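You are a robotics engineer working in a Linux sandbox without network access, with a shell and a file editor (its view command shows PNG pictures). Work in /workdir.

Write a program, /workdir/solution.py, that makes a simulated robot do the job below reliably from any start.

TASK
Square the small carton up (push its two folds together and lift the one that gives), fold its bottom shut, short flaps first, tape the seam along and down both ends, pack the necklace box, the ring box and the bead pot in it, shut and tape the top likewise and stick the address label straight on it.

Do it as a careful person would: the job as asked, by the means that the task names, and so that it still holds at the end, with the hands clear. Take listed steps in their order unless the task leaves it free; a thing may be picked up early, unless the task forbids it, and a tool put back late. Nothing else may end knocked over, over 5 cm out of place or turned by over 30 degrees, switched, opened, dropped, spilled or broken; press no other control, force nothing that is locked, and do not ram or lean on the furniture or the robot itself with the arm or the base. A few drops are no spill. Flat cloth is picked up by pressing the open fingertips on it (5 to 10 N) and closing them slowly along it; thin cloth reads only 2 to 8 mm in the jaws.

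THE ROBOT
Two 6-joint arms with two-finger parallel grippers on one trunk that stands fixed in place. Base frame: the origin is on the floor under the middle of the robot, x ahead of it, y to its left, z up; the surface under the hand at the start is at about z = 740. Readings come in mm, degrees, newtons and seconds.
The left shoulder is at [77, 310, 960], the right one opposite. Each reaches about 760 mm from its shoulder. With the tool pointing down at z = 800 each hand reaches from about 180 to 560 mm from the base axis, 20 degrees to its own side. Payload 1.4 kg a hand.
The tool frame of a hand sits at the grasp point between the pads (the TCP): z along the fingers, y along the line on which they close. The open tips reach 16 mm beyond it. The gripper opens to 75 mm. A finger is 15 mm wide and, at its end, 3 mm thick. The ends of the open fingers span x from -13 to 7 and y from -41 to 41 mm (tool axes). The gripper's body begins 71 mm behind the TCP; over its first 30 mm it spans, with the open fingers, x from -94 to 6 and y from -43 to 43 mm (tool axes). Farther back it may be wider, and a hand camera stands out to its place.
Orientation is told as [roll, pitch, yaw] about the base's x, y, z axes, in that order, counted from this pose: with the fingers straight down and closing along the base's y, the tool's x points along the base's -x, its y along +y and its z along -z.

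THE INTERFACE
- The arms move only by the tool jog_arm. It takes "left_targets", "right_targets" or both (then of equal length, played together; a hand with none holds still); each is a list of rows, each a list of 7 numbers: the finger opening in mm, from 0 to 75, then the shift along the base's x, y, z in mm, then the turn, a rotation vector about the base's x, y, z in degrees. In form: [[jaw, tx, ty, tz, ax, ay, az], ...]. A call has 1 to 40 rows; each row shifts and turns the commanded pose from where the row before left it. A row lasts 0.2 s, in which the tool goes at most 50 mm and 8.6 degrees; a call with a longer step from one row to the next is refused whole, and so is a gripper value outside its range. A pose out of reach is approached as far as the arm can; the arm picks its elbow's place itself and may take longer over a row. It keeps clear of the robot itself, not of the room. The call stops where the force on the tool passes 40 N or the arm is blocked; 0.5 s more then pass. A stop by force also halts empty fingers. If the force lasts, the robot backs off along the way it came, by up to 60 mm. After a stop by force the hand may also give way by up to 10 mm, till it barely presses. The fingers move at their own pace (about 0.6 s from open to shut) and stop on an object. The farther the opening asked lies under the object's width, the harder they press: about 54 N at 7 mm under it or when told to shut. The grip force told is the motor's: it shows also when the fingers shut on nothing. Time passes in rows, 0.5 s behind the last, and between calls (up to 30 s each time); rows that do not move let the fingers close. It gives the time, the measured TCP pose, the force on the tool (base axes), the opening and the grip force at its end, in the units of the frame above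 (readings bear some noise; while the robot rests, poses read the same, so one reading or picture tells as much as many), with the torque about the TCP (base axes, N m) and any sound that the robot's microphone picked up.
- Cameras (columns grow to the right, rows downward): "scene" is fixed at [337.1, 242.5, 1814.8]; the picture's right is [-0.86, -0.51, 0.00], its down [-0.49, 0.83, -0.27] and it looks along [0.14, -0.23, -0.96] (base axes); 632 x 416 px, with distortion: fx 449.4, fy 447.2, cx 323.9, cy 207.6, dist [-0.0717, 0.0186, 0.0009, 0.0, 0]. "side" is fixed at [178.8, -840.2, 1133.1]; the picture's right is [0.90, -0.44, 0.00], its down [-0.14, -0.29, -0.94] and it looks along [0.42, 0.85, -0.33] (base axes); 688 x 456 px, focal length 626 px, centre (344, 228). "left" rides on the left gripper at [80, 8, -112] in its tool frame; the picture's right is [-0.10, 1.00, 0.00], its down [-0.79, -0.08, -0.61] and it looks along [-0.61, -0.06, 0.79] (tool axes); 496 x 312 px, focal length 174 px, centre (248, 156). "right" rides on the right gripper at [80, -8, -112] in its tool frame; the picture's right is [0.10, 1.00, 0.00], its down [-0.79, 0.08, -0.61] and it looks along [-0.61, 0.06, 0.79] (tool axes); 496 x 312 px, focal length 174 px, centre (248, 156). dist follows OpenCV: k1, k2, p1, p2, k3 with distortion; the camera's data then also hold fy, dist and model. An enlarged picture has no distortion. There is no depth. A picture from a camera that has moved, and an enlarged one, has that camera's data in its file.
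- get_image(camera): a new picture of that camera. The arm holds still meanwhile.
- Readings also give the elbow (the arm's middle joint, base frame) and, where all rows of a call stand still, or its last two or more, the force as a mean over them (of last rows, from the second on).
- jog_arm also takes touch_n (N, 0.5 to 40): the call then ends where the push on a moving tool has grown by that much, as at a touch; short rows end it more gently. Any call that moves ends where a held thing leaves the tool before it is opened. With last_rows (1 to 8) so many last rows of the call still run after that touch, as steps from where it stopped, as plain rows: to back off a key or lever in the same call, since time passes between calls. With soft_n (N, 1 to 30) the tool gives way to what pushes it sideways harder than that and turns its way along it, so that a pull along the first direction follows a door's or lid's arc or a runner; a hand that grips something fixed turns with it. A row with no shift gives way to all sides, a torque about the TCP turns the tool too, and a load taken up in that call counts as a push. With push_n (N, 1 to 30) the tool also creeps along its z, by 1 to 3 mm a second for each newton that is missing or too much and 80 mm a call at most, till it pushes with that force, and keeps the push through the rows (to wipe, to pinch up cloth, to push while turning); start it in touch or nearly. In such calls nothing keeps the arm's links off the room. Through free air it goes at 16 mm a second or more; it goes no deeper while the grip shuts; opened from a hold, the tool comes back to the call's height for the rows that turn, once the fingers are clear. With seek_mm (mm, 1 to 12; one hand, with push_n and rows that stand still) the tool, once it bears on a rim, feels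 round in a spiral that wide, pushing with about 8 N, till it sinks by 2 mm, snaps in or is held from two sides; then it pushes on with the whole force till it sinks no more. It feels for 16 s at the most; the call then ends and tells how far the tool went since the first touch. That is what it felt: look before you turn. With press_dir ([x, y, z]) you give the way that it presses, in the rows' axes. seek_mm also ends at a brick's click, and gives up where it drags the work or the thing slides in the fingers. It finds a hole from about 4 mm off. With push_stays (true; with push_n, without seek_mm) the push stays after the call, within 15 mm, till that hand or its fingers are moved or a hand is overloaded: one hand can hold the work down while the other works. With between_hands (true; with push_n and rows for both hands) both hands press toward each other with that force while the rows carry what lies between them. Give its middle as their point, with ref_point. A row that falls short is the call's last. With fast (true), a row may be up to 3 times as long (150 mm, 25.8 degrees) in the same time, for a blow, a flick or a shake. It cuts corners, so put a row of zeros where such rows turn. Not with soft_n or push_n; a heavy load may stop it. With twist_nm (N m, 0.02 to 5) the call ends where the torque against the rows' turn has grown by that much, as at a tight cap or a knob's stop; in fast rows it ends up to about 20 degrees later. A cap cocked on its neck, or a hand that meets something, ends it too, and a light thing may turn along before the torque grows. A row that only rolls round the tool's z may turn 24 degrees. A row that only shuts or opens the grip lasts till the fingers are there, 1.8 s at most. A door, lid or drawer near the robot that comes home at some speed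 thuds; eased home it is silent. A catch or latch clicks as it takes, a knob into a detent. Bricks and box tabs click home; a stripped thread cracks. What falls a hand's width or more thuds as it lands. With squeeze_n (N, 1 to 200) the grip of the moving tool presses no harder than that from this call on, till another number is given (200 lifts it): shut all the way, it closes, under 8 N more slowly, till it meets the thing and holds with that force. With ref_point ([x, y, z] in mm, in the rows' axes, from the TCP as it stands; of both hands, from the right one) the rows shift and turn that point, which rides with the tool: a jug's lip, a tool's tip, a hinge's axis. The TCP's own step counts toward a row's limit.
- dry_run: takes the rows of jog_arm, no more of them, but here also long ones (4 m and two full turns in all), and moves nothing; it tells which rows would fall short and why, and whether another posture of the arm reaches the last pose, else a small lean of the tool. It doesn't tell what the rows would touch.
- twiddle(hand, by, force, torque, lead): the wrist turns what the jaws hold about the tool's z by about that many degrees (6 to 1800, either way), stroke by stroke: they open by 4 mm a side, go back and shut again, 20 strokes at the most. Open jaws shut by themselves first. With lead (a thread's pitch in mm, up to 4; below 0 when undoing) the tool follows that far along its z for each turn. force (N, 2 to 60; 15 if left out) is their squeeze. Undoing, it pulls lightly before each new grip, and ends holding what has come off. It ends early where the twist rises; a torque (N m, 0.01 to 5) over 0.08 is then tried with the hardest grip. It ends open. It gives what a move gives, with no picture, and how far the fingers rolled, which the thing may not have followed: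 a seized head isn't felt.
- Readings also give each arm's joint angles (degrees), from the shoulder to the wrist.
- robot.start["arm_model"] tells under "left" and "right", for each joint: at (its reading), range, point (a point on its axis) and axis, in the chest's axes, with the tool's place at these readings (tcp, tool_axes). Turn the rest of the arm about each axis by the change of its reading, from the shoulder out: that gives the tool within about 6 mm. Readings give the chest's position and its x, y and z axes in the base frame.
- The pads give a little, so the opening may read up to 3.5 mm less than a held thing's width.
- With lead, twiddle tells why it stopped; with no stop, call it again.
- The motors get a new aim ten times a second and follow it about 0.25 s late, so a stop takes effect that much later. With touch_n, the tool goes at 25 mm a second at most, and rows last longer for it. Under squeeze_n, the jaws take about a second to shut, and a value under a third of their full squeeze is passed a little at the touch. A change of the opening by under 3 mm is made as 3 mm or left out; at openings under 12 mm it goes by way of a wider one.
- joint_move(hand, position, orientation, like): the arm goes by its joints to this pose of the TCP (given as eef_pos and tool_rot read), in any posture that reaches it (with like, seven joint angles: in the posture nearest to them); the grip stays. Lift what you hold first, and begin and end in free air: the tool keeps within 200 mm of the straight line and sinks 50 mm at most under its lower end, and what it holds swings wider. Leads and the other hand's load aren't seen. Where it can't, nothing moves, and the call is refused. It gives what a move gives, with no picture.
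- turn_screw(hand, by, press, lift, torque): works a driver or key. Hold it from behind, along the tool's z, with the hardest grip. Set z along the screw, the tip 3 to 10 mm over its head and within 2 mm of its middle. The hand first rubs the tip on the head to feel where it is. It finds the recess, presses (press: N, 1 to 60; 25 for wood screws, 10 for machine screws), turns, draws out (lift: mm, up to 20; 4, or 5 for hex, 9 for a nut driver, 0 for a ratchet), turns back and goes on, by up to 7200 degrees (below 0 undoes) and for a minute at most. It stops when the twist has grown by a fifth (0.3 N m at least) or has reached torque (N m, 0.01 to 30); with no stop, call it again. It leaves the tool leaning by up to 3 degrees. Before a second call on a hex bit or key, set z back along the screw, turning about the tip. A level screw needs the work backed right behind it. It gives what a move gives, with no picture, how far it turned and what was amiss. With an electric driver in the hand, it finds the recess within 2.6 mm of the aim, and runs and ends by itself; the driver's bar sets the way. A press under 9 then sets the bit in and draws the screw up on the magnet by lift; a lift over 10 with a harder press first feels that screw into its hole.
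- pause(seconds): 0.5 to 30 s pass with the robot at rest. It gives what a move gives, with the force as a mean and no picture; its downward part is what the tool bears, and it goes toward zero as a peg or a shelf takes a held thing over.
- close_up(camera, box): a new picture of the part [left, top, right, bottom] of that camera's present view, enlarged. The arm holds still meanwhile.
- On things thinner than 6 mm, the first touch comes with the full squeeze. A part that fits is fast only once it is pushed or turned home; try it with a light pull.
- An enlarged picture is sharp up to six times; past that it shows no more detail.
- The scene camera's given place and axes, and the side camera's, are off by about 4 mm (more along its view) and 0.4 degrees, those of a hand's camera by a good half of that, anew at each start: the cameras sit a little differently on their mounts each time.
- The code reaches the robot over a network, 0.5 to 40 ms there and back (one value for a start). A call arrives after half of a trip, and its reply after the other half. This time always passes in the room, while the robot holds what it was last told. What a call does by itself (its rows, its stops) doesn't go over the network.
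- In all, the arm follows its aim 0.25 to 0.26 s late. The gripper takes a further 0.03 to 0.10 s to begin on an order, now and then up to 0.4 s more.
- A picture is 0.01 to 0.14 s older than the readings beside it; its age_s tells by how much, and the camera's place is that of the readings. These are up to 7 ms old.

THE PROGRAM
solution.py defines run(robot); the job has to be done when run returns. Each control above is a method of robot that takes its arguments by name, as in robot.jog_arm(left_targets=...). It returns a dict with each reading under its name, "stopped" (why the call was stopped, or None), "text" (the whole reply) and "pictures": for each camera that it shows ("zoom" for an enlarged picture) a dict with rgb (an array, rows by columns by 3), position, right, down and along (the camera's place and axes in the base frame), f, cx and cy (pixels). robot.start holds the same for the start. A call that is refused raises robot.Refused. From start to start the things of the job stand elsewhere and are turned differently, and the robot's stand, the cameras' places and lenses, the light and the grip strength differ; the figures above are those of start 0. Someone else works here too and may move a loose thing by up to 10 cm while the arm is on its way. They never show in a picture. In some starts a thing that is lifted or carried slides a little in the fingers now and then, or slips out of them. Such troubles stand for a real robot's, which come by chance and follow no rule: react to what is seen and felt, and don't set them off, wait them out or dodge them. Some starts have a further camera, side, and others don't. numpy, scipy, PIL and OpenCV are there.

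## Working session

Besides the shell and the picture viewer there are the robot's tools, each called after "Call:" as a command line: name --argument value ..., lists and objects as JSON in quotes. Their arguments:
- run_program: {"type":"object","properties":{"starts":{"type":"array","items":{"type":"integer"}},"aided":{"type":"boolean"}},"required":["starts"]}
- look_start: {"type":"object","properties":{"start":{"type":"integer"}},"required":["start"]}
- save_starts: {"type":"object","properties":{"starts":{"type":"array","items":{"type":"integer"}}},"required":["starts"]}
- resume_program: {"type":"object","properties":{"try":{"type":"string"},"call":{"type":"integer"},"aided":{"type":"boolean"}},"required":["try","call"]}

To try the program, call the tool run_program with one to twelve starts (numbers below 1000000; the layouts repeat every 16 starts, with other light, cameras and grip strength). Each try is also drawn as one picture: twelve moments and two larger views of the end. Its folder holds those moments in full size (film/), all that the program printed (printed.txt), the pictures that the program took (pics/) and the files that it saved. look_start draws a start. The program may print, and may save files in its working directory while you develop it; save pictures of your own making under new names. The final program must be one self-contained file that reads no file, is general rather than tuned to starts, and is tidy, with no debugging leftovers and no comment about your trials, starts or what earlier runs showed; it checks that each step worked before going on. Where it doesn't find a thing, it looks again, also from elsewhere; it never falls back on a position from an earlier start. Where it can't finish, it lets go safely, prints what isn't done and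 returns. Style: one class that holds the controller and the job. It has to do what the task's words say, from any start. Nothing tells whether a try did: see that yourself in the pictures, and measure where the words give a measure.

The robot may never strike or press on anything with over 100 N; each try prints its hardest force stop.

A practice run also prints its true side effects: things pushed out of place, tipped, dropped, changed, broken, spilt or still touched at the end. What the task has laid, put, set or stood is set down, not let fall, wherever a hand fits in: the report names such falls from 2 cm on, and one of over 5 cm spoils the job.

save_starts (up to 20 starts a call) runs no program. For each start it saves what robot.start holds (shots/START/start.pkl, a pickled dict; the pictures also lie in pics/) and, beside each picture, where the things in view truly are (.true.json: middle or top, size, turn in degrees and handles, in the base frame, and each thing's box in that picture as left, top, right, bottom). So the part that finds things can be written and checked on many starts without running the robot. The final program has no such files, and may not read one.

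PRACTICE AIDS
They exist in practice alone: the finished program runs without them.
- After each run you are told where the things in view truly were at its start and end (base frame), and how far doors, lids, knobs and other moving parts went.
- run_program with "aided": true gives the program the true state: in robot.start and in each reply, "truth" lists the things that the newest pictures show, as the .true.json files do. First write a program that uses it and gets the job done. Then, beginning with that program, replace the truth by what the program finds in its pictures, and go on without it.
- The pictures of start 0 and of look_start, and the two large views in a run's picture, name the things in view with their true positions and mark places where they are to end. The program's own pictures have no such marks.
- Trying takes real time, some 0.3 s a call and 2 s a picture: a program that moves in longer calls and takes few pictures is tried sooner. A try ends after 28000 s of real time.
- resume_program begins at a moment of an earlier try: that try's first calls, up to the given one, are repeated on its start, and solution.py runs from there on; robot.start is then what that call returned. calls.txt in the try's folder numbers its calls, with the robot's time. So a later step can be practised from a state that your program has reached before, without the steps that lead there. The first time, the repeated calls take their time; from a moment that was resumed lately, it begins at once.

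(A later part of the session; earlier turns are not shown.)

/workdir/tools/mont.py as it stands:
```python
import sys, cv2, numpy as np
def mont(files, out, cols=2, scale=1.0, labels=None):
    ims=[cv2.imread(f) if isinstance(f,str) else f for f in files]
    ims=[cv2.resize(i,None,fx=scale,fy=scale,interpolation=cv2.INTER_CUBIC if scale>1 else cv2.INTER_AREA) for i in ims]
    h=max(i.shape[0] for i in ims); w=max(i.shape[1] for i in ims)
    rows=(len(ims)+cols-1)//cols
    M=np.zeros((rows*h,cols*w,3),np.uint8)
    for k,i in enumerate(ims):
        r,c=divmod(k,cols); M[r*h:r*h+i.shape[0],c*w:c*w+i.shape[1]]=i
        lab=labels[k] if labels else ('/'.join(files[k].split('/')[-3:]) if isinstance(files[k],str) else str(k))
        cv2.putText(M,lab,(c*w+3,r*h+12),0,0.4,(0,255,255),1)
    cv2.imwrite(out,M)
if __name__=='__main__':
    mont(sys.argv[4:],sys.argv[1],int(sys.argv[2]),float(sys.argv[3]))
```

View /workdir/view/a.png

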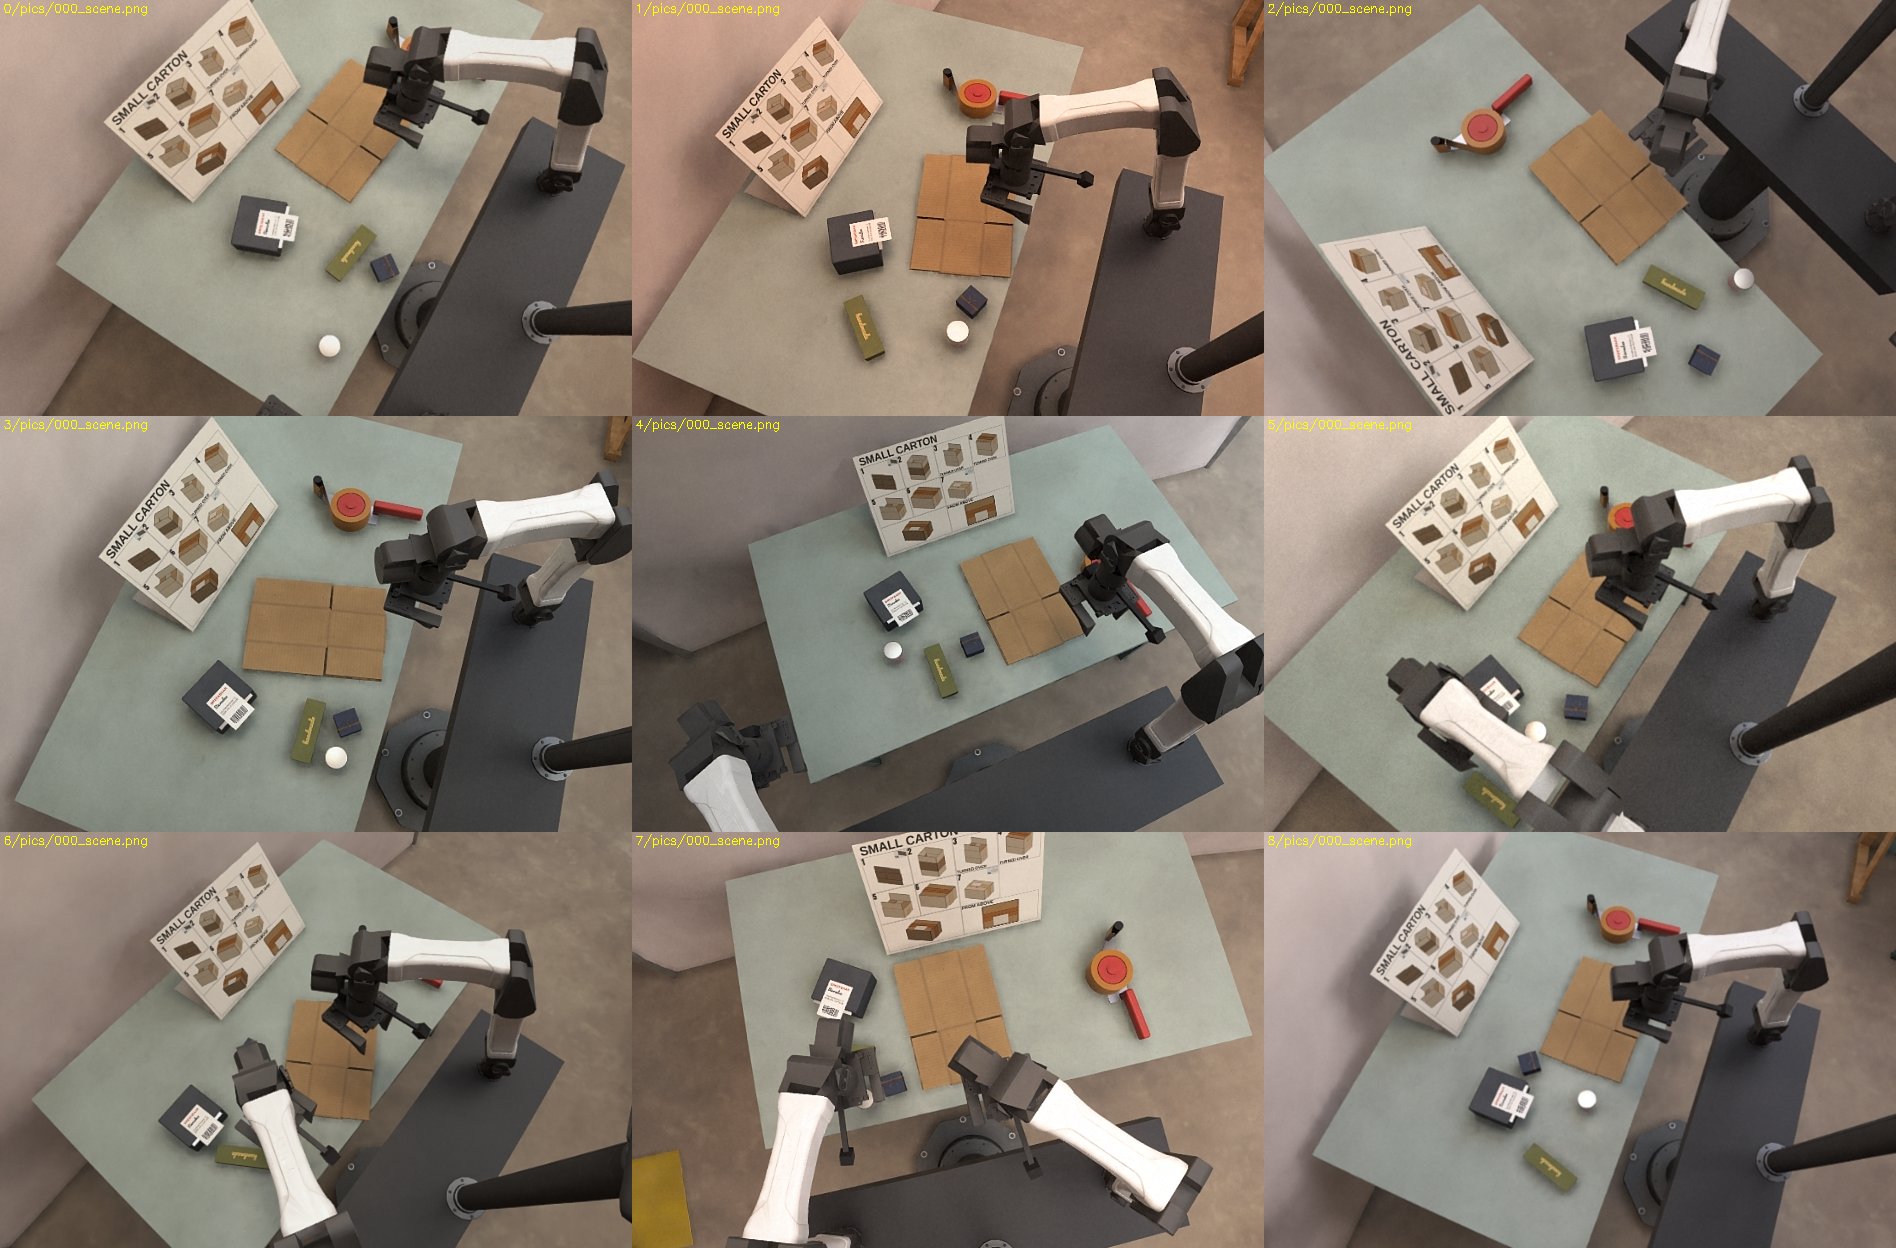

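View /workdir/view/b.png

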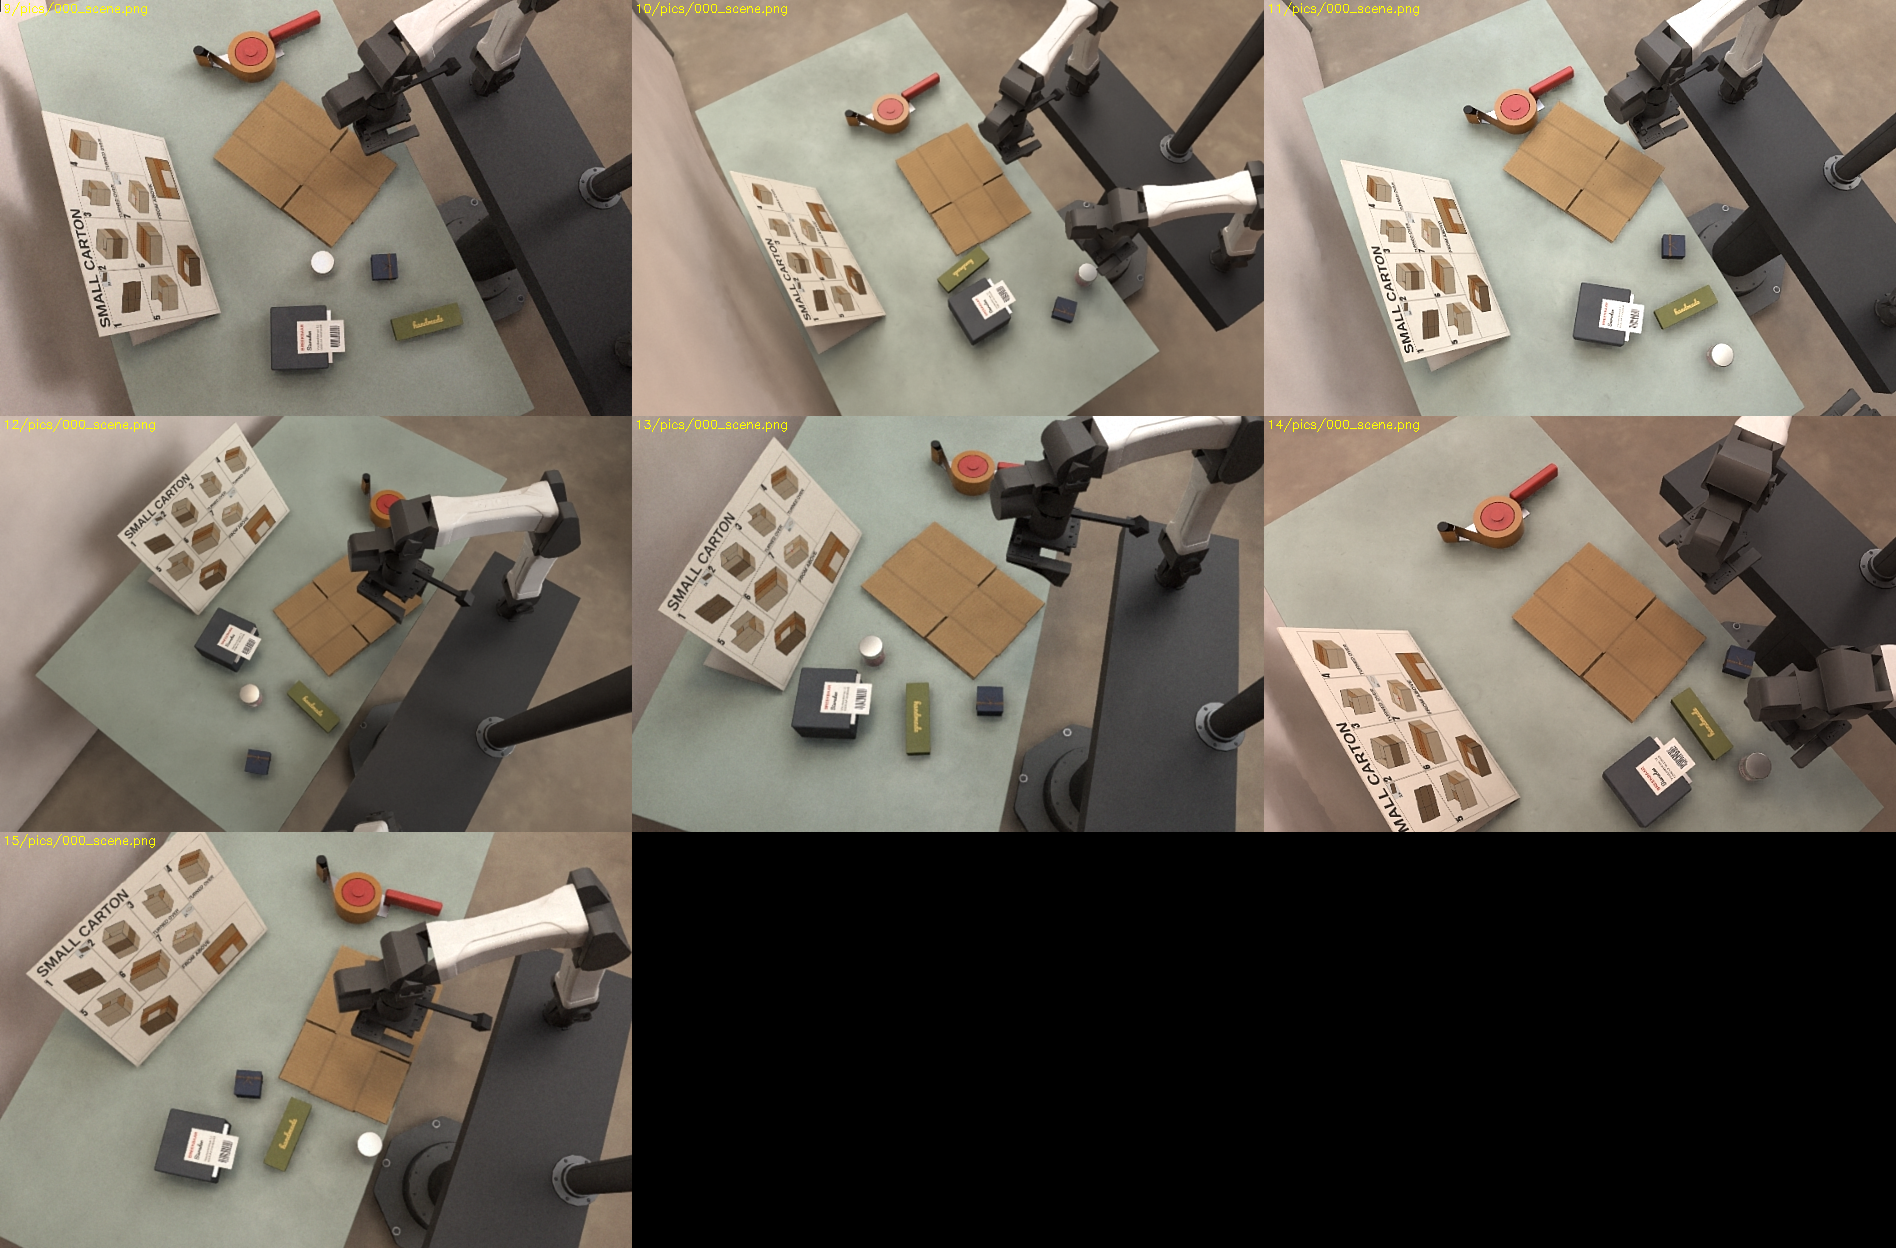

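```bash
cd /workdir; cat > tools/summ.py <<'EOF'
import json,glob,pickle
for s in range(16):
    T={}
    for f in glob.glob(f'shots/{s}/pics/*.true.json'):
        for t in json.load(open(f))['things']: T[t['name']]=t
    d=pickle.load(open(f'shots/{s}/start.pkl','rb'))
    print(s, list(d['pictures']), 'chest',d['chest position'],'L',d['left_eef_pos'],'R',d['right_eef_pos'],'scene',d['pictures']['scene']['position'],d['pictures']['scene']['f'])
    for n,t in T.items():
        if 'moves' in t and 'back wall' not in n: continue
        print('    ',n,{k:v for k,v in t.items() if k not in('name','box','moves','shut_open')})
EOF
python3 tools/summ.py
```

```text
0 ['scene', 'right', 'left', 'side'] chest [0.2, -0.0, 960.1] L [272.0, 445.8, 980.8] R [368.6, -210.6, 954.7] scene [ 337.1  242.5 1814.8] 449.4
     small carton {'centre': [552.0, -164.0, 742.0], 'size': [200.0, 101.0, 4.0], 'yaw': -96.0, 'tilt': 0, 'foot_top_z': [740.0, 743.0]}
     necklace box {'centre': [378.0, 56.0, 753.0], 'size': [140.0, 44.0, 26.0], 'yaw': 81.0, 'tilt': 0, 'foot_top_z': [740.0, 766.0]}
     small carton inside {'top': [508.0, -159.0, 813.0], 'size': [188.0, 128.0], 'yaw': -96.0}
     ring box {'centre': [292.0, 49.0, 758.0], 'size': [50.0, 50.0, 36.0], 'yaw': 53.0, 'tilt': 0, 'foot_top_z': [740.0, 776.0]}
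     bead pot {'centre': [315.0, 266.0, 767.0], 'size': [48.0, 48.0, 55.0], 'yaw': 86.0, 'tilt': 0, 'foot_top_z': [740.0, 795.0]}
     address label {'centre': [554.0, 98.0, 815.0], 'size': [60.0, 90.0, 0.0], 'yaw': -69.0, 'tilt': 0, 'foot_top_z': [814.0, 816.0]}
     small carton back wall {'centre': [537.0, -303.0, 751.0], 'axis': [-0.99, 0.11, 0.0], 'pivot': [526.0, -403.0, 749.0], 'now': 178.0}
1 ['scene', 'right', 'left', 'side'] chest [-0.1, 0.1, 960.1] L [287.3, 419.3, 952.9] R [341.3, -199.2, 955.5] scene [ 322.5  331.2 1837.2] 496.6
     small carton {'centre': [483.0, -184.0, 742.0], 'size': [200.0, 101.0, 4.0], 'yaw': -76.0, 'tilt': 0, 'foot_top_z': [740.0, 743.0]}
     necklace box {'centre': [617.0, 108.0, 753.0], 'size': [140.0, 44.0, 26.0], 'yaw': 135.0, 'tilt': 0, 'foot_top_z': [740.0, 766.0]}
     small carton inside {'top': [440.0, -195.0, 813.0], 'size': [188.0, 128.0], 'yaw': -76.0}
     ring box {'centre': [410.0, -26.0, 758.0], 'size': [50.0, 50.0, 36.0], 'yaw': -113.0, 'tilt': 0, 'foot_top_z': [740.0, 776.0]}
     bead pot {'centre': [414.0, 57.0, 767.0], 'size': [48.0, 48.0, 55.0], 'yaw': -9.0, 'tilt': 0, 'foot_top_z': [740.0, 795.0]}
     address label {'centre': [680.0, -91.0, 815.0], 'size': [60.0, 90.0, 0.0], 'yaw': -58.0, 'tilt': 0, 'foot_top_z': [814.0, 816.0]}
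     small carton back wall {'centre': [517.0, -319.0, 751.0], 'axis': [-0.97, -0.24, 0.0], 'pivot': [542.0, -416.0, 749.0], 'now': 178.0}
     label feeder {'centre': [712.0, -71.0, 777.0], 'size': [120.0, 118.0, 75.0], 'yaw': -58.0, 'tilt': 0, 'foot_top_z': [740.0, 815.0]}
2 ['scene', 'right', 'left', 'side'] chest [0.1, -0.0, 960.1] L [257.4, 465.8, 1009.0] R [310.7, -122.1, 955.6] scene [ 731.9   62.2 1885.5] 479.2
     small carton {'centre': [438.0, -122.0, 742.0], 'size': [200.0, 101.0, 4.0], 'yaw': -90.0, 'tilt': 0, 'foot_top_z': [740.0, 743.0]}
     necklace box {'centre': [497.0, 101.0, 753.0], 'size': [140.0, 44.0, 26.0], 'yaw': 110.0, 'tilt': 0, 'foot_top_z': [740.0, 766.0]}
     small carton inside {'top': [394.0, -122.0, 813.0], 'size': [188.0, 128.0], 'yaw': -90.0}
     ring box {'centre': [560.0, 265.0, 758.0], 'size': [50.0, 50.0, 36.0], 'yaw': 19.0, 'tilt': 0, 'foot_top_z': [740.0, 776.0]}
     bead pot {'centre': [370.0, 194.0, 767.0], 'size': [48.0, 48.0, 55.0], 'yaw': -110.0, 'tilt': 0, 'foot_top_z': [740.0, 795.0]}
     address label {'centre': [660.0, 131.0, 815.0], 'size': [60.0, 90.0, 0.0], 'yaw': -120.0, 'tilt': 0, 'foot_top_z': [814.0, 816.0]}
     small carton back wall {'centre': [437.0, -262.0, 751.0], 'axis': [-1.0, 0.01, 0.0], 'pivot': [436.0, -362.0, 749.0], 'now': 178.0}
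3 ['scene', 'right', 'left', 'side'] chest [0.1, 0.0, 960.1] L [283.8, 429.1, 994.5] R [281.3, -178.9, 1027.6] scene [ 367.1  205.  1839.9] 468.0
     small carton {'centre': [449.0, -176.0, 742.0], 'size': [200.0, 101.0, 4.0], 'yaw': 13.0, 'tilt': 0, 'foot_top_z': [740.0, 743.0]}
     necklace box {'centre': [453.0, 86.0, 753.0], 'size': [140.0, 44.0, 26.0], 'yaw': -86.0, 'tilt': 0, 'foot_top_z': [740.0, 766.0]}
     small carton inside {'top': [459.0, -220.0, 813.0], 'size': [188.0, 128.0], 'yaw': 13.0}
     ring box {'centre': [375.0, 43.0, 758.0], 'size': [50.0, 50.0, 36.0], 'yaw': -52.0, 'tilt': 0, 'foot_top_z': [740.0, 776.0]}
     bead pot {'centre': [376.0, 126.0, 767.0], 'size': [48.0, 48.0, 55.0], 'yaw': 144.0, 'tilt': 0, 'foot_top_z': [740.0, 795.0]}
     address label {'centre': [629.0, 96.0, 815.0], 'size': [60.0, 90.0, 0.0], 'yaw': -112.0, 'tilt': 0, 'foot_top_z': [814.0, 816.0]}
     small carton back wall {'centre': [585.0, -145.0, 751.0], 'axis': [0.22, -0.97, 0.0], 'pivot': [683.0, -122.0, 749.0], 'now': 178.0}
4 ['scene', 'right', 'left', 'side'] chest [-0.1, -0.0, 959.9] L [298.4, 406.7, 981.2] R [334.7, -293.2, 1000.4] scene [ 188.9   95.8 1767.5] 393.0
     small carton {'centre': [475.0, -249.0, 742.0], 'size': [200.0, 101.0, 4.0], 'yaw': 0.0, 'tilt': 0, 'foot_top_z': [740.0, 743.0]}
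     necklace box {'centre': [431.0, 43.0, 753.0], 'size': [140.0, 44.0, 26.0], 'yaw': 179.0, 'tilt': 0, 'foot_top_z': [740.0, 766.0]}
     small carton inside {'top': [475.0, -293.0, 813.0], 'size': [188.0, 128.0], 'yaw': 0.0}
     ring box {'centre': [463.0, -61.0, 758.0], 'size': [50.0, 50.0, 36.0], 'yaw': 178.0, 'tilt': 0, 'foot_top_z': [740.0, 776.0]}
     bead pot {'centre': [521.0, 140.0, 767.0], 'size': [48.0, 48.0, 55.0], 'yaw': 166.0, 'tilt': 0, 'foot_top_z': [740.0, 795.0]}
     address label {'centre': [617.0, 81.0, 815.0], 'size': [60.0, 90.0, 0.0], 'yaw': -78.0, 'tilt': 0, 'foot_top_z': [814.0, 816.0]}
     red tape gun {'centre': [499.0, -513.0, 769.0], 'size': [307.0, 125.0, 58.0], 'yaw': 5.0, 'tilt': 0, 'foot_top_z': [740.0, 798.0], 'handles': [[407.0, -538.0, 769.0]]}
     small carton back wall {'centre': [615.0, -249.0, 751.0], 'axis': [0.0, -1.0, 0.0], 'pivot': [715.0, -249.0, 749.0], 'now': 178.0}
5 ['scene', 'right', 'left', 'side'] chest [-0.0, 0.1, 959.9] L [372.5, 297.0, 955.1] R [261.8, -81.0, 1011.5] scene [ 156.   304.4 1766.9] 437.1
     small carton {'centre': [419.0, -54.0, 742.0], 'size': [200.0, 101.0, 4.0], 'yaw': -90.0, 'tilt': 0, 'foot_top_z': [740.0, 743.0]}
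     necklace box {'centre': [346.0, 379.0, 753.0], 'size': [140.0, 44.0, 26.0], 'yaw': -2.0, 'tilt': 0, 'foot_top_z': [740.0, 766.0]}
     small carton inside {'top': [374.0, -54.0, 813.0], 'size': [188.0, 128.0], 'yaw': -90.0}
     ring box {'centre': [310.0, 113.0, 758.0], 'size': [50.0, 50.0, 36.0], 'yaw': -62.0, 'tilt': 0, 'foot_top_z': [740.0, 776.0]}
     bead pot {'centre': [350.0, 215.0, 767.0], 'size': [48.0, 48.0, 55.0], 'yaw': -30.0, 'tilt': 0, 'foot_top_z': [740.0, 795.0]}
     address label {'centre': [458.0, 208.0, 815.0], 'size': [60.0, 90.0, 0.0], 'yaw': -103.0, 'tilt': 0, 'foot_top_z': [814.0, 816.0]}
     label feeder {'centre': [495.0, 199.0, 777.0], 'size': [120.0, 118.0, 75.0], 'yaw': -103.0, 'tilt': 0, 'foot_top_z': [740.0, 815.0]}
     small carton back wall {'centre': [419.0, -194.0, 751.0], 'axis': [-1.0, 0.0, 0.0], 'pivot': [420.0, -294.0, 749.0], 'now': 178.0}
6 ['scene', 'right', 'left', 'side'] chest [-0.0, -0.0, 960.2] L [306.2, 133.1, 984.9] R [310.6, -122.0, 1004.5] scene [ 163.1  217.3 1777.6] 404.2
     small carton {'centre': [381.0, -57.0, 742.0], 'size': [200.0, 101.0, 4.0], 'yaw': -58.0, 'tilt': 0, 'foot_top_z': [740.0, 743.0]}
     necklace box {'centre': [415.0, 233.0, 753.0], 'size': [140.0, 44.0, 26.0], 'yaw': 32.0, 'tilt': 0, 'foot_top_z': [740.0, 766.0]}
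     small carton inside {'top': [343.0, -80.0, 813.0], 'size': [188.0, 128.0], 'yaw': -58.0}
     ring box {'centre': [595.0, 11.0, 758.0], 'size': [50.0, 50.0, 36.0], 'yaw': -173.0, 'tilt': 0, 'foot_top_z': [740.0, 776.0]}
     bead pot {'centre': [393.0, 112.0, 767.0], 'size': [48.0, 48.0, 55.0], 'yaw': 92.0, 'tilt': 0, 'foot_top_z': [740.0, 795.0]}
     address label {'centre': [535.0, 241.0, 815.0], 'size': [60.0, 90.0, 0.0], 'yaw': -88.0, 'tilt': 0, 'foot_top_z': [814.0, 816.0]}
     small carton back wall {'centre': [454.0, -176.0, 751.0], 'axis': [-0.85, -0.52, 0.0], 'pivot': [506.0, -261.0, 749.0], 'now': 178.0}
7 ['scene', 'right', 'left', 'side'] chest [0.0, -0.0, 960.1] L [344.6, 196.5, 955.0] R [266.1, -72.1, 1010.0] scene [ 314.4    7.3 1768.8] 407.5
     small carton {'centre': [447.0, -38.0, 742.0], 'size': [200.0, 101.0, 4.0], 'yaw': 1.0, 'tilt': 0, 'foot_top_z': [740.0, 743.0]}
     necklace box {'centre': [479.0, 248.0, 753.0], 'size': [140.0, 44.0, 26.0], 'yaw': 75.0, 'tilt': 0, 'foot_top_z': [740.0, 766.0]}
     small carton inside {'top': [447.0, -83.0, 813.0], 'size': [188.0, 128.0], 'yaw': 1.0}
     ring box {'centre': [379.0, 146.0, 758.0], 'size': [50.0, 50.0, 36.0], 'yaw': -175.0, 'tilt': 0, 'foot_top_z': [740.0, 776.0]}
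     bead pot {'centre': [358.0, 219.0, 767.0], 'size': [48.0, 48.0, 55.0], 'yaw': -178.0, 'tilt': 0, 'foot_top_z': [740.0, 795.0]}
     address label {'centre': [604.0, 238.0, 815.0], 'size': [60.0, 90.0, 0.0], 'yaw': -122.0, 'tilt': 0, 'foot_top_z': [814.0, 816.0]}
     label feeder {'centre': [636.0, 217.0, 777.0], 'size': [120.0, 118.0, 75.0], 'yaw': -122.0, 'tilt': 0, 'foot_top_z': [740.0, 815.0]}
     small carton back wall {'centre': [586.0, -36.0, 751.0], 'axis': [0.02, -1.0, 0.0], 'pivot': [686.0, -34.0, 749.0], 'now': 178.0}
8 ['scene', 'right', 'left', 'side'] chest [-0.1, 0.1, 959.9] L [282.8, 428.7, 1002.1] R [289.7, -165.8, 1009.1] scene [ 327.1  238.2 1852.4] 425.8
     necklace box {'centre': [443.0, 192.0, 753.0], 'size': [140.0, 44.0, 26.0], 'yaw': -17.0, 'tilt': 0, 'foot_top_z': [740.0, 766.0]}
     small carton inside {'top': [430.0, -180.0, 813.0], 'size': [188.0, 128.0], 'yaw': -90.0}
     ring box {'centre': [603.0, -40.0, 758.0], 'size': [50.0, 50.0, 36.0], 'yaw': 40.0, 'tilt': 0, 'foot_top_z': [740.0, 776.0]}
     bead pot {'centre': [419.0, 3.0, 767.0], 'size': [48.0, 48.0, 55.0], 'yaw': -1.0, 'tilt': 0, 'foot_top_z': [740.0, 795.0]}
     address label {'centre': [588.0, 80.0, 815.0], 'size': [60.0, 90.0, 0.0], 'yaw': -90.0, 'tilt': 0, 'foot_top_z': [814.0, 816.0]}
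     small carton back wall {'centre': [475.0, -320.0, 751.0], 'axis': [-1.0, 0.0, 0.0], 'pivot': [475.0, -420.0, 749.0], 'now': 178.0}
9 ['scene', 'right', 'left', 'side'] chest [0.0, 0.0, 960.0] L [302.7, 390.7, 988.5] R [301.0, -256.1, 955.5] scene [ 590.8   62.3 1835.5] 518.5
     small carton {'centre': [432.0, -261.0, 742.0], 'size': [200.0, 101.0, 4.0], 'yaw': -61.0, 'tilt': 0, 'foot_top_z': [740.0, 743.0]}
     necklace box {'centre': [372.0, 102.0, 753.0], 'size': [140.0, 44.0, 26.0], 'yaw': 171.0, 'tilt': 0, 'foot_top_z': [740.0, 766.0]}
     small carton inside {'top': [393.0, -283.0, 813.0], 'size': [188.0, 128.0], 'yaw': -61.0}
     ring box {'centre': [407.0, -34.0, 758.0], 'size': [50.0, 50.0, 36.0], 'yaw': -20.0, 'tilt': 0, 'foot_top_z': [740.0, 776.0]}
     bead pot {'centre': [523.0, -90.0, 767.0], 'size': [48.0, 48.0, 55.0], 'yaw': 96.0, 'tilt': 0, 'foot_top_z': [740.0, 795.0]}
     address label {'centre': [583.0, 46.0, 815.0], 'size': [60.0, 90.0, 0.0], 'yaw': -111.0, 'tilt': 0, 'foot_top_z': [814.0, 816.0]}
     small carton back wall {'centre': [500.0, -383.0, 751.0], 'axis': [-0.87, -0.49, 0.0], 'pivot': [548.0, -471.0, 749.0], 'now': 178.0}
     red tape gun {'centre': [448.0, -613.0, 769.0], 'size': [307.0, 125.0, 58.0], 'yaw': 5.0, 'tilt': 0, 'foot_top_z': [740.0, 798.0], 'handles': [[357.0, -638.0, 769.0]]}
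10 ['scene', 'right', 'left', 'side'] chest [0.1, -0.1, 959.9] L [313.1, 116.7, 955.6] R [340.6, -198.1, 955.2] scene [ 821.3  284.4 2074.5] 527.0
     small carton {'centre': [475.0, -180.0, 742.0], 'size': [200.0, 101.0, 4.0], 'yaw': -90.0, 'tilt': 0, 'foot_top_z': [740.0, 743.0]}
     necklace box {'centre': [601.0, -38.0, 753.0], 'size': [140.0, 44.0, 26.0], 'yaw': 9.0, 'tilt': 0, 'foot_top_z': [740.0, 766.0]}
     small carton inside {'top': [430.0, -180.0, 813.0], 'size': [188.0, 128.0], 'yaw': -90.0}
     ring box {'centre': [441.0, 187.0, 758.0], 'size': [50.0, 50.0, 36.0], 'yaw': -140.0, 'tilt': 0, 'foot_top_z': [740.0, 776.0]}
     bead pot {'centre': [342.0, 143.0, 767.0], 'size': [48.0, 48.0, 55.0], 'yaw': -43.0, 'tilt': 0, 'foot_top_z': [740.0, 795.0]}
     address label {'centre': [588.0, 80.0, 815.0], 'size': [60.0, 90.0, 0.0], 'yaw': -90.0, 'tilt': 0, 'foot_top_z': [814.0, 816.0]}
     small carton back wall {'centre': [475.0, -320.0, 751.0], 'axis': [-1.0, 0.0, 0.0], 'pivot': [475.0, -420.0, 749.0], 'now': 178.0}
11 ['scene', 'right', 'left', 'side'] chest [0.1, 0.0, 960.1] L [302.4, 398.2, 953.7] R [293.7, -264.6, 976.1] scene [ 670.8   96.7 1827. ] 467.7
     necklace box {'centre': [412.0, 84.0, 753.0], 'size': [140.0, 44.0, 26.0], 'yaw': 177.0, 'tilt': 0, 'foot_top_z': [740.0, 766.0]}
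     small carton inside {'top': [379.0, -292.0, 813.0], 'size': [188.0, 128.0], 'yaw': -63.0}
     ring box {'centre': [364.0, -50.0, 758.0], 'size': [50.0, 50.0, 36.0], 'yaw': 149.0, 'tilt': 0, 'foot_top_z': [740.0, 776.0]}
     bead pot {'centre': [404.0, 210.0, 767.0], 'size': [48.0, 48.0, 55.0], 'yaw': 14.0, 'tilt': 0, 'foot_top_z': [740.0, 795.0]}
     address label {'centre': [556.0, 36.0, 815.0], 'size': [60.0, 90.0, 0.0], 'yaw': -127.0, 'tilt': 0, 'foot_top_z': [814.0, 816.0]}
     small carton back wall {'centre': [482.0, -396.0, 751.0], 'axis': [-0.89, -0.45, 0.0], 'pivot': [527.0, -486.0, 749.0], 'now': 178.0}
     red tape gun {'centre': [499.0, -563.0, 769.0], 'size': [307.0, 125.0, 58.0], 'yaw': 5.0, 'tilt': 0, 'foot_top_z': [740.0, 798.0], 'handles': [[407.0, -588.0, 769.0]]}
12 ['scene', 'right', 'left', 'side'] chest [-0.1, 0.2, 960.1] L [291.0, 564.3, 956.0] R [258.7, -86.2, 1011.1] scene [ 199.5  311.8 1805.9] 427.7
     small carton {'centre': [436.0, -63.0, 742.0], 'size': [200.0, 101.0, 4.0], 'yaw': -106.0, 'tilt': 0, 'foot_top_z': [740.0, 743.0]}
     necklace box {'centre': [336.0, 152.0, 753.0], 'size': [140.0, 44.0, 26.0], 'yaw': 171.0, 'tilt': 0, 'foot_top_z': [740.0, 766.0]}
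     small carton inside {'top': [393.0, -50.0, 813.0], 'size': [188.0, 128.0], 'yaw': -106.0}
     ring box {'centre': [367.0, 334.0, 758.0], 'size': [50.0, 50.0, 36.0], 'yaw': 117.0, 'tilt': 0, 'foot_top_z': [740.0, 776.0]}
     bead pot {'centre': [475.0, 218.0, 767.0], 'size': [48.0, 48.0, 55.0], 'yaw': -163.0, 'tilt': 0, 'foot_top_z': [740.0, 795.0]}
     address label {'centre': [570.0, 131.0, 815.0], 'size': [60.0, 90.0, 0.0], 'yaw': -81.0, 'tilt': 0, 'foot_top_z': [814.0, 816.0]}
     small carton back wall {'centre': [396.0, -197.0, 751.0], 'axis': [-0.96, 0.28, 0.0], 'pivot': [368.0, -293.0, 749.0], 'now': 178.0}
13 ['scene', 'right', 'left', 'side'] chest [-0.0, -0.0, 959.9] L [286.5, 421.0, 984.9] R [291.8, -162.3, 1020.3] scene [ 344.7  365.6 1755.1] 527.0
     small carton {'centre': [435.0, -177.0, 742.0], 'size': [200.0, 101.0, 4.0], 'yaw': -27.0, 'tilt': 0, 'foot_top_z': [740.0, 743.0]}
     necklace box {'centre': [490.0, 86.0, 753.0], 'size': [140.0, 44.0, 26.0], 'yaw': 107.0, 'tilt': 0, 'foot_top_z': [740.0, 766.0]}
     small carton inside {'top': [415.0, -216.0, 813.0], 'size': [188.0, 128.0], 'yaw': -27.0}
     ring box {'centre': [362.0, 19.0, 758.0], 'size': [50.0, 50.0, 36.0], 'yaw': -77.0, 'tilt': 0, 'foot_top_z': [740.0, 776.0]}
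     bead pot {'centre': [619.0, -24.0, 767.0], 'size': [48.0, 48.0, 55.0], 'yaw': -32.0, 'tilt': 0, 'foot_top_z': [740.0, 795.0]}
     address label {'centre': [622.0, 99.0, 815.0], 'size': [60.0, 90.0, 0.0], 'yaw': -78.0, 'tilt': 0, 'foot_top_z': [814.0, 816.0]}
     small carton back wall {'centre': [559.0, -241.0, 751.0], 'axis': [-0.46, -0.89, 0.0], 'pivot': [648.0, -287.0, 749.0], 'now': 178.0}
14 ['scene', 'right', 'left', 'side'] chest [0.2, -0.1, 960.1] L [324.3, 86.4, 955.3] R [280.6, -181.3, 1019.9] scene [ 713.3   25.4 1778.9] 527.0
     small carton {'centre': [424.0, -192.0, 742.0], 'size': [200.0, 101.0, 4.0], 'yaw': -79.0, 'tilt': 0, 'foot_top_z': [740.0, 743.0]}
     necklace box {'centre': [420.0, 10.0, 753.0], 'size': [140.0, 44.0, 26.0], 'yaw': -94.0, 'tilt': 0, 'foot_top_z': [740.0, 766.0]}
     small carton inside {'top': [380.0, -200.0, 813.0], 'size': [188.0, 128.0], 'yaw': -79.0}
     ring box {'centre': [277.0, -38.0, 758.0], 'size': [50.0, 50.0, 36.0], 'yaw': -146.0, 'tilt': 0, 'foot_top_z': [740.0, 776.0]}
     bead pot {'centre': [398.0, 134.0, 767.0], 'size': [48.0, 48.0, 55.0], 'yaw': 72.0, 'tilt': 0, 'foot_top_z': [740.0, 795.0]}
     address label {'centre': [538.0, 30.0, 815.0], 'size': [60.0, 90.0, 0.0], 'yaw': -90.0, 'tilt': 0, 'foot_top_z': [814.0, 816.0]}
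     label feeder {'centre': [576.0, 30.0, 777.0], 'size': [120.0, 118.0, 75.0], 'yaw': -90.0, 'tilt': 0, 'foot_top_z': [740.0, 815.0]}
     small carton back wall {'centre': [450.0, -329.0, 751.0], 'axis': [-0.98, -0.19, 0.0], 'pivot': [469.0, -428.0, 749.0], 'now': 178.0}
15 ['scene', 'right', 'left', 'side'] chest [-0.1, 0.1, 960.1] L [263.2, 458.0, 1012.3] R [315.9, -112.1, 955.7] scene [ 352.7  210.2 1801.7] 527.0
     small carton {'centre': [413.0, -93.0, 742.0], 'size': [200.0, 101.0, 4.0], 'yaw': -92.0, 'tilt': 0, 'foot_top_z': [740.0, 743.0]}
     necklace box {'centre': [471.0, 102.0, 753.0], 'size': [140.0, 44.0, 26.0], 'yaw': -90.0, 'tilt': 0, 'foot_top_z': [740.0, 766.0]}
     small carton inside {'top': [369.0, -91.0, 813.0], 'size': [188.0, 128.0], 'yaw': -92.0}
     ring box {'centre': [585.0, 39.0, 758.0], 'size': [50.0, 50.0, 36.0], 'yaw': 108.0, 'tilt': 0, 'foot_top_z': [740.0, 776.0]}
     bead pot {'centre': [316.0, 65.0, 767.0], 'size': [48.0, 48.0, 55.0], 'yaw': 53.0, 'tilt': 0, 'foot_top_z': [740.0, 795.0]}
     address label {'centre': [586.0, 186.0, 815.0], 'size': [60.0, 90.0, 0.0], 'yaw': -79.0, 'tilt': 0, 'foot_top_z': [814.0, 816.0]}
     small carton back wall {'centre': [409.0, -232.0, 751.0], 'axis': [-1.0, 0.03, 0.0], 'pivot': [405.0, -332.0, 749.0], 'now': 178.0}
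     red tape gun {'centre': [499.0, -463.0, 769.0], 'size': [307.0, 125.0, 58.0], 'yaw': 5.0, 'tilt': 0, 'foot_top_z': [740.0, 798.0], 'handles': [[407.0, -488.0, 769.0]]}
```

```bash
cd /workdir; cat > solution.py <<'EOF'
def run(robot):
    print([m for m in dir(robot) if not m.startswith('_')])
    robot.close_up(camera='scene', box=[50,20,290,230])
    robot.close_up(camera='scene', box=[60,60,180,180])
    robot.close_up(camera='scene', box=[150,30,270,150])
    robot.close_up(camera='scene', box=[110,110,230,230])
    robot.close_up(camera='scene', box=[300,40,440,130])
    robot.close_up(camera='scene', box=[170,230,280,330])
    robot.close_up(camera='scene', box=[230,140,400,280])
    r=robot.close_up(camera='side', box=[400,60,688,330])
    print(r['text']); print({k:v for k,v in r['pictures']['zoom'].items() if k!='rgb'}, r['pictures']['zoom']['rgb'].shape)
EOF
python3 tools/mont.py view/a.png 3 1 shots/*/pics/000_side.png
```

```text
(no output)
```

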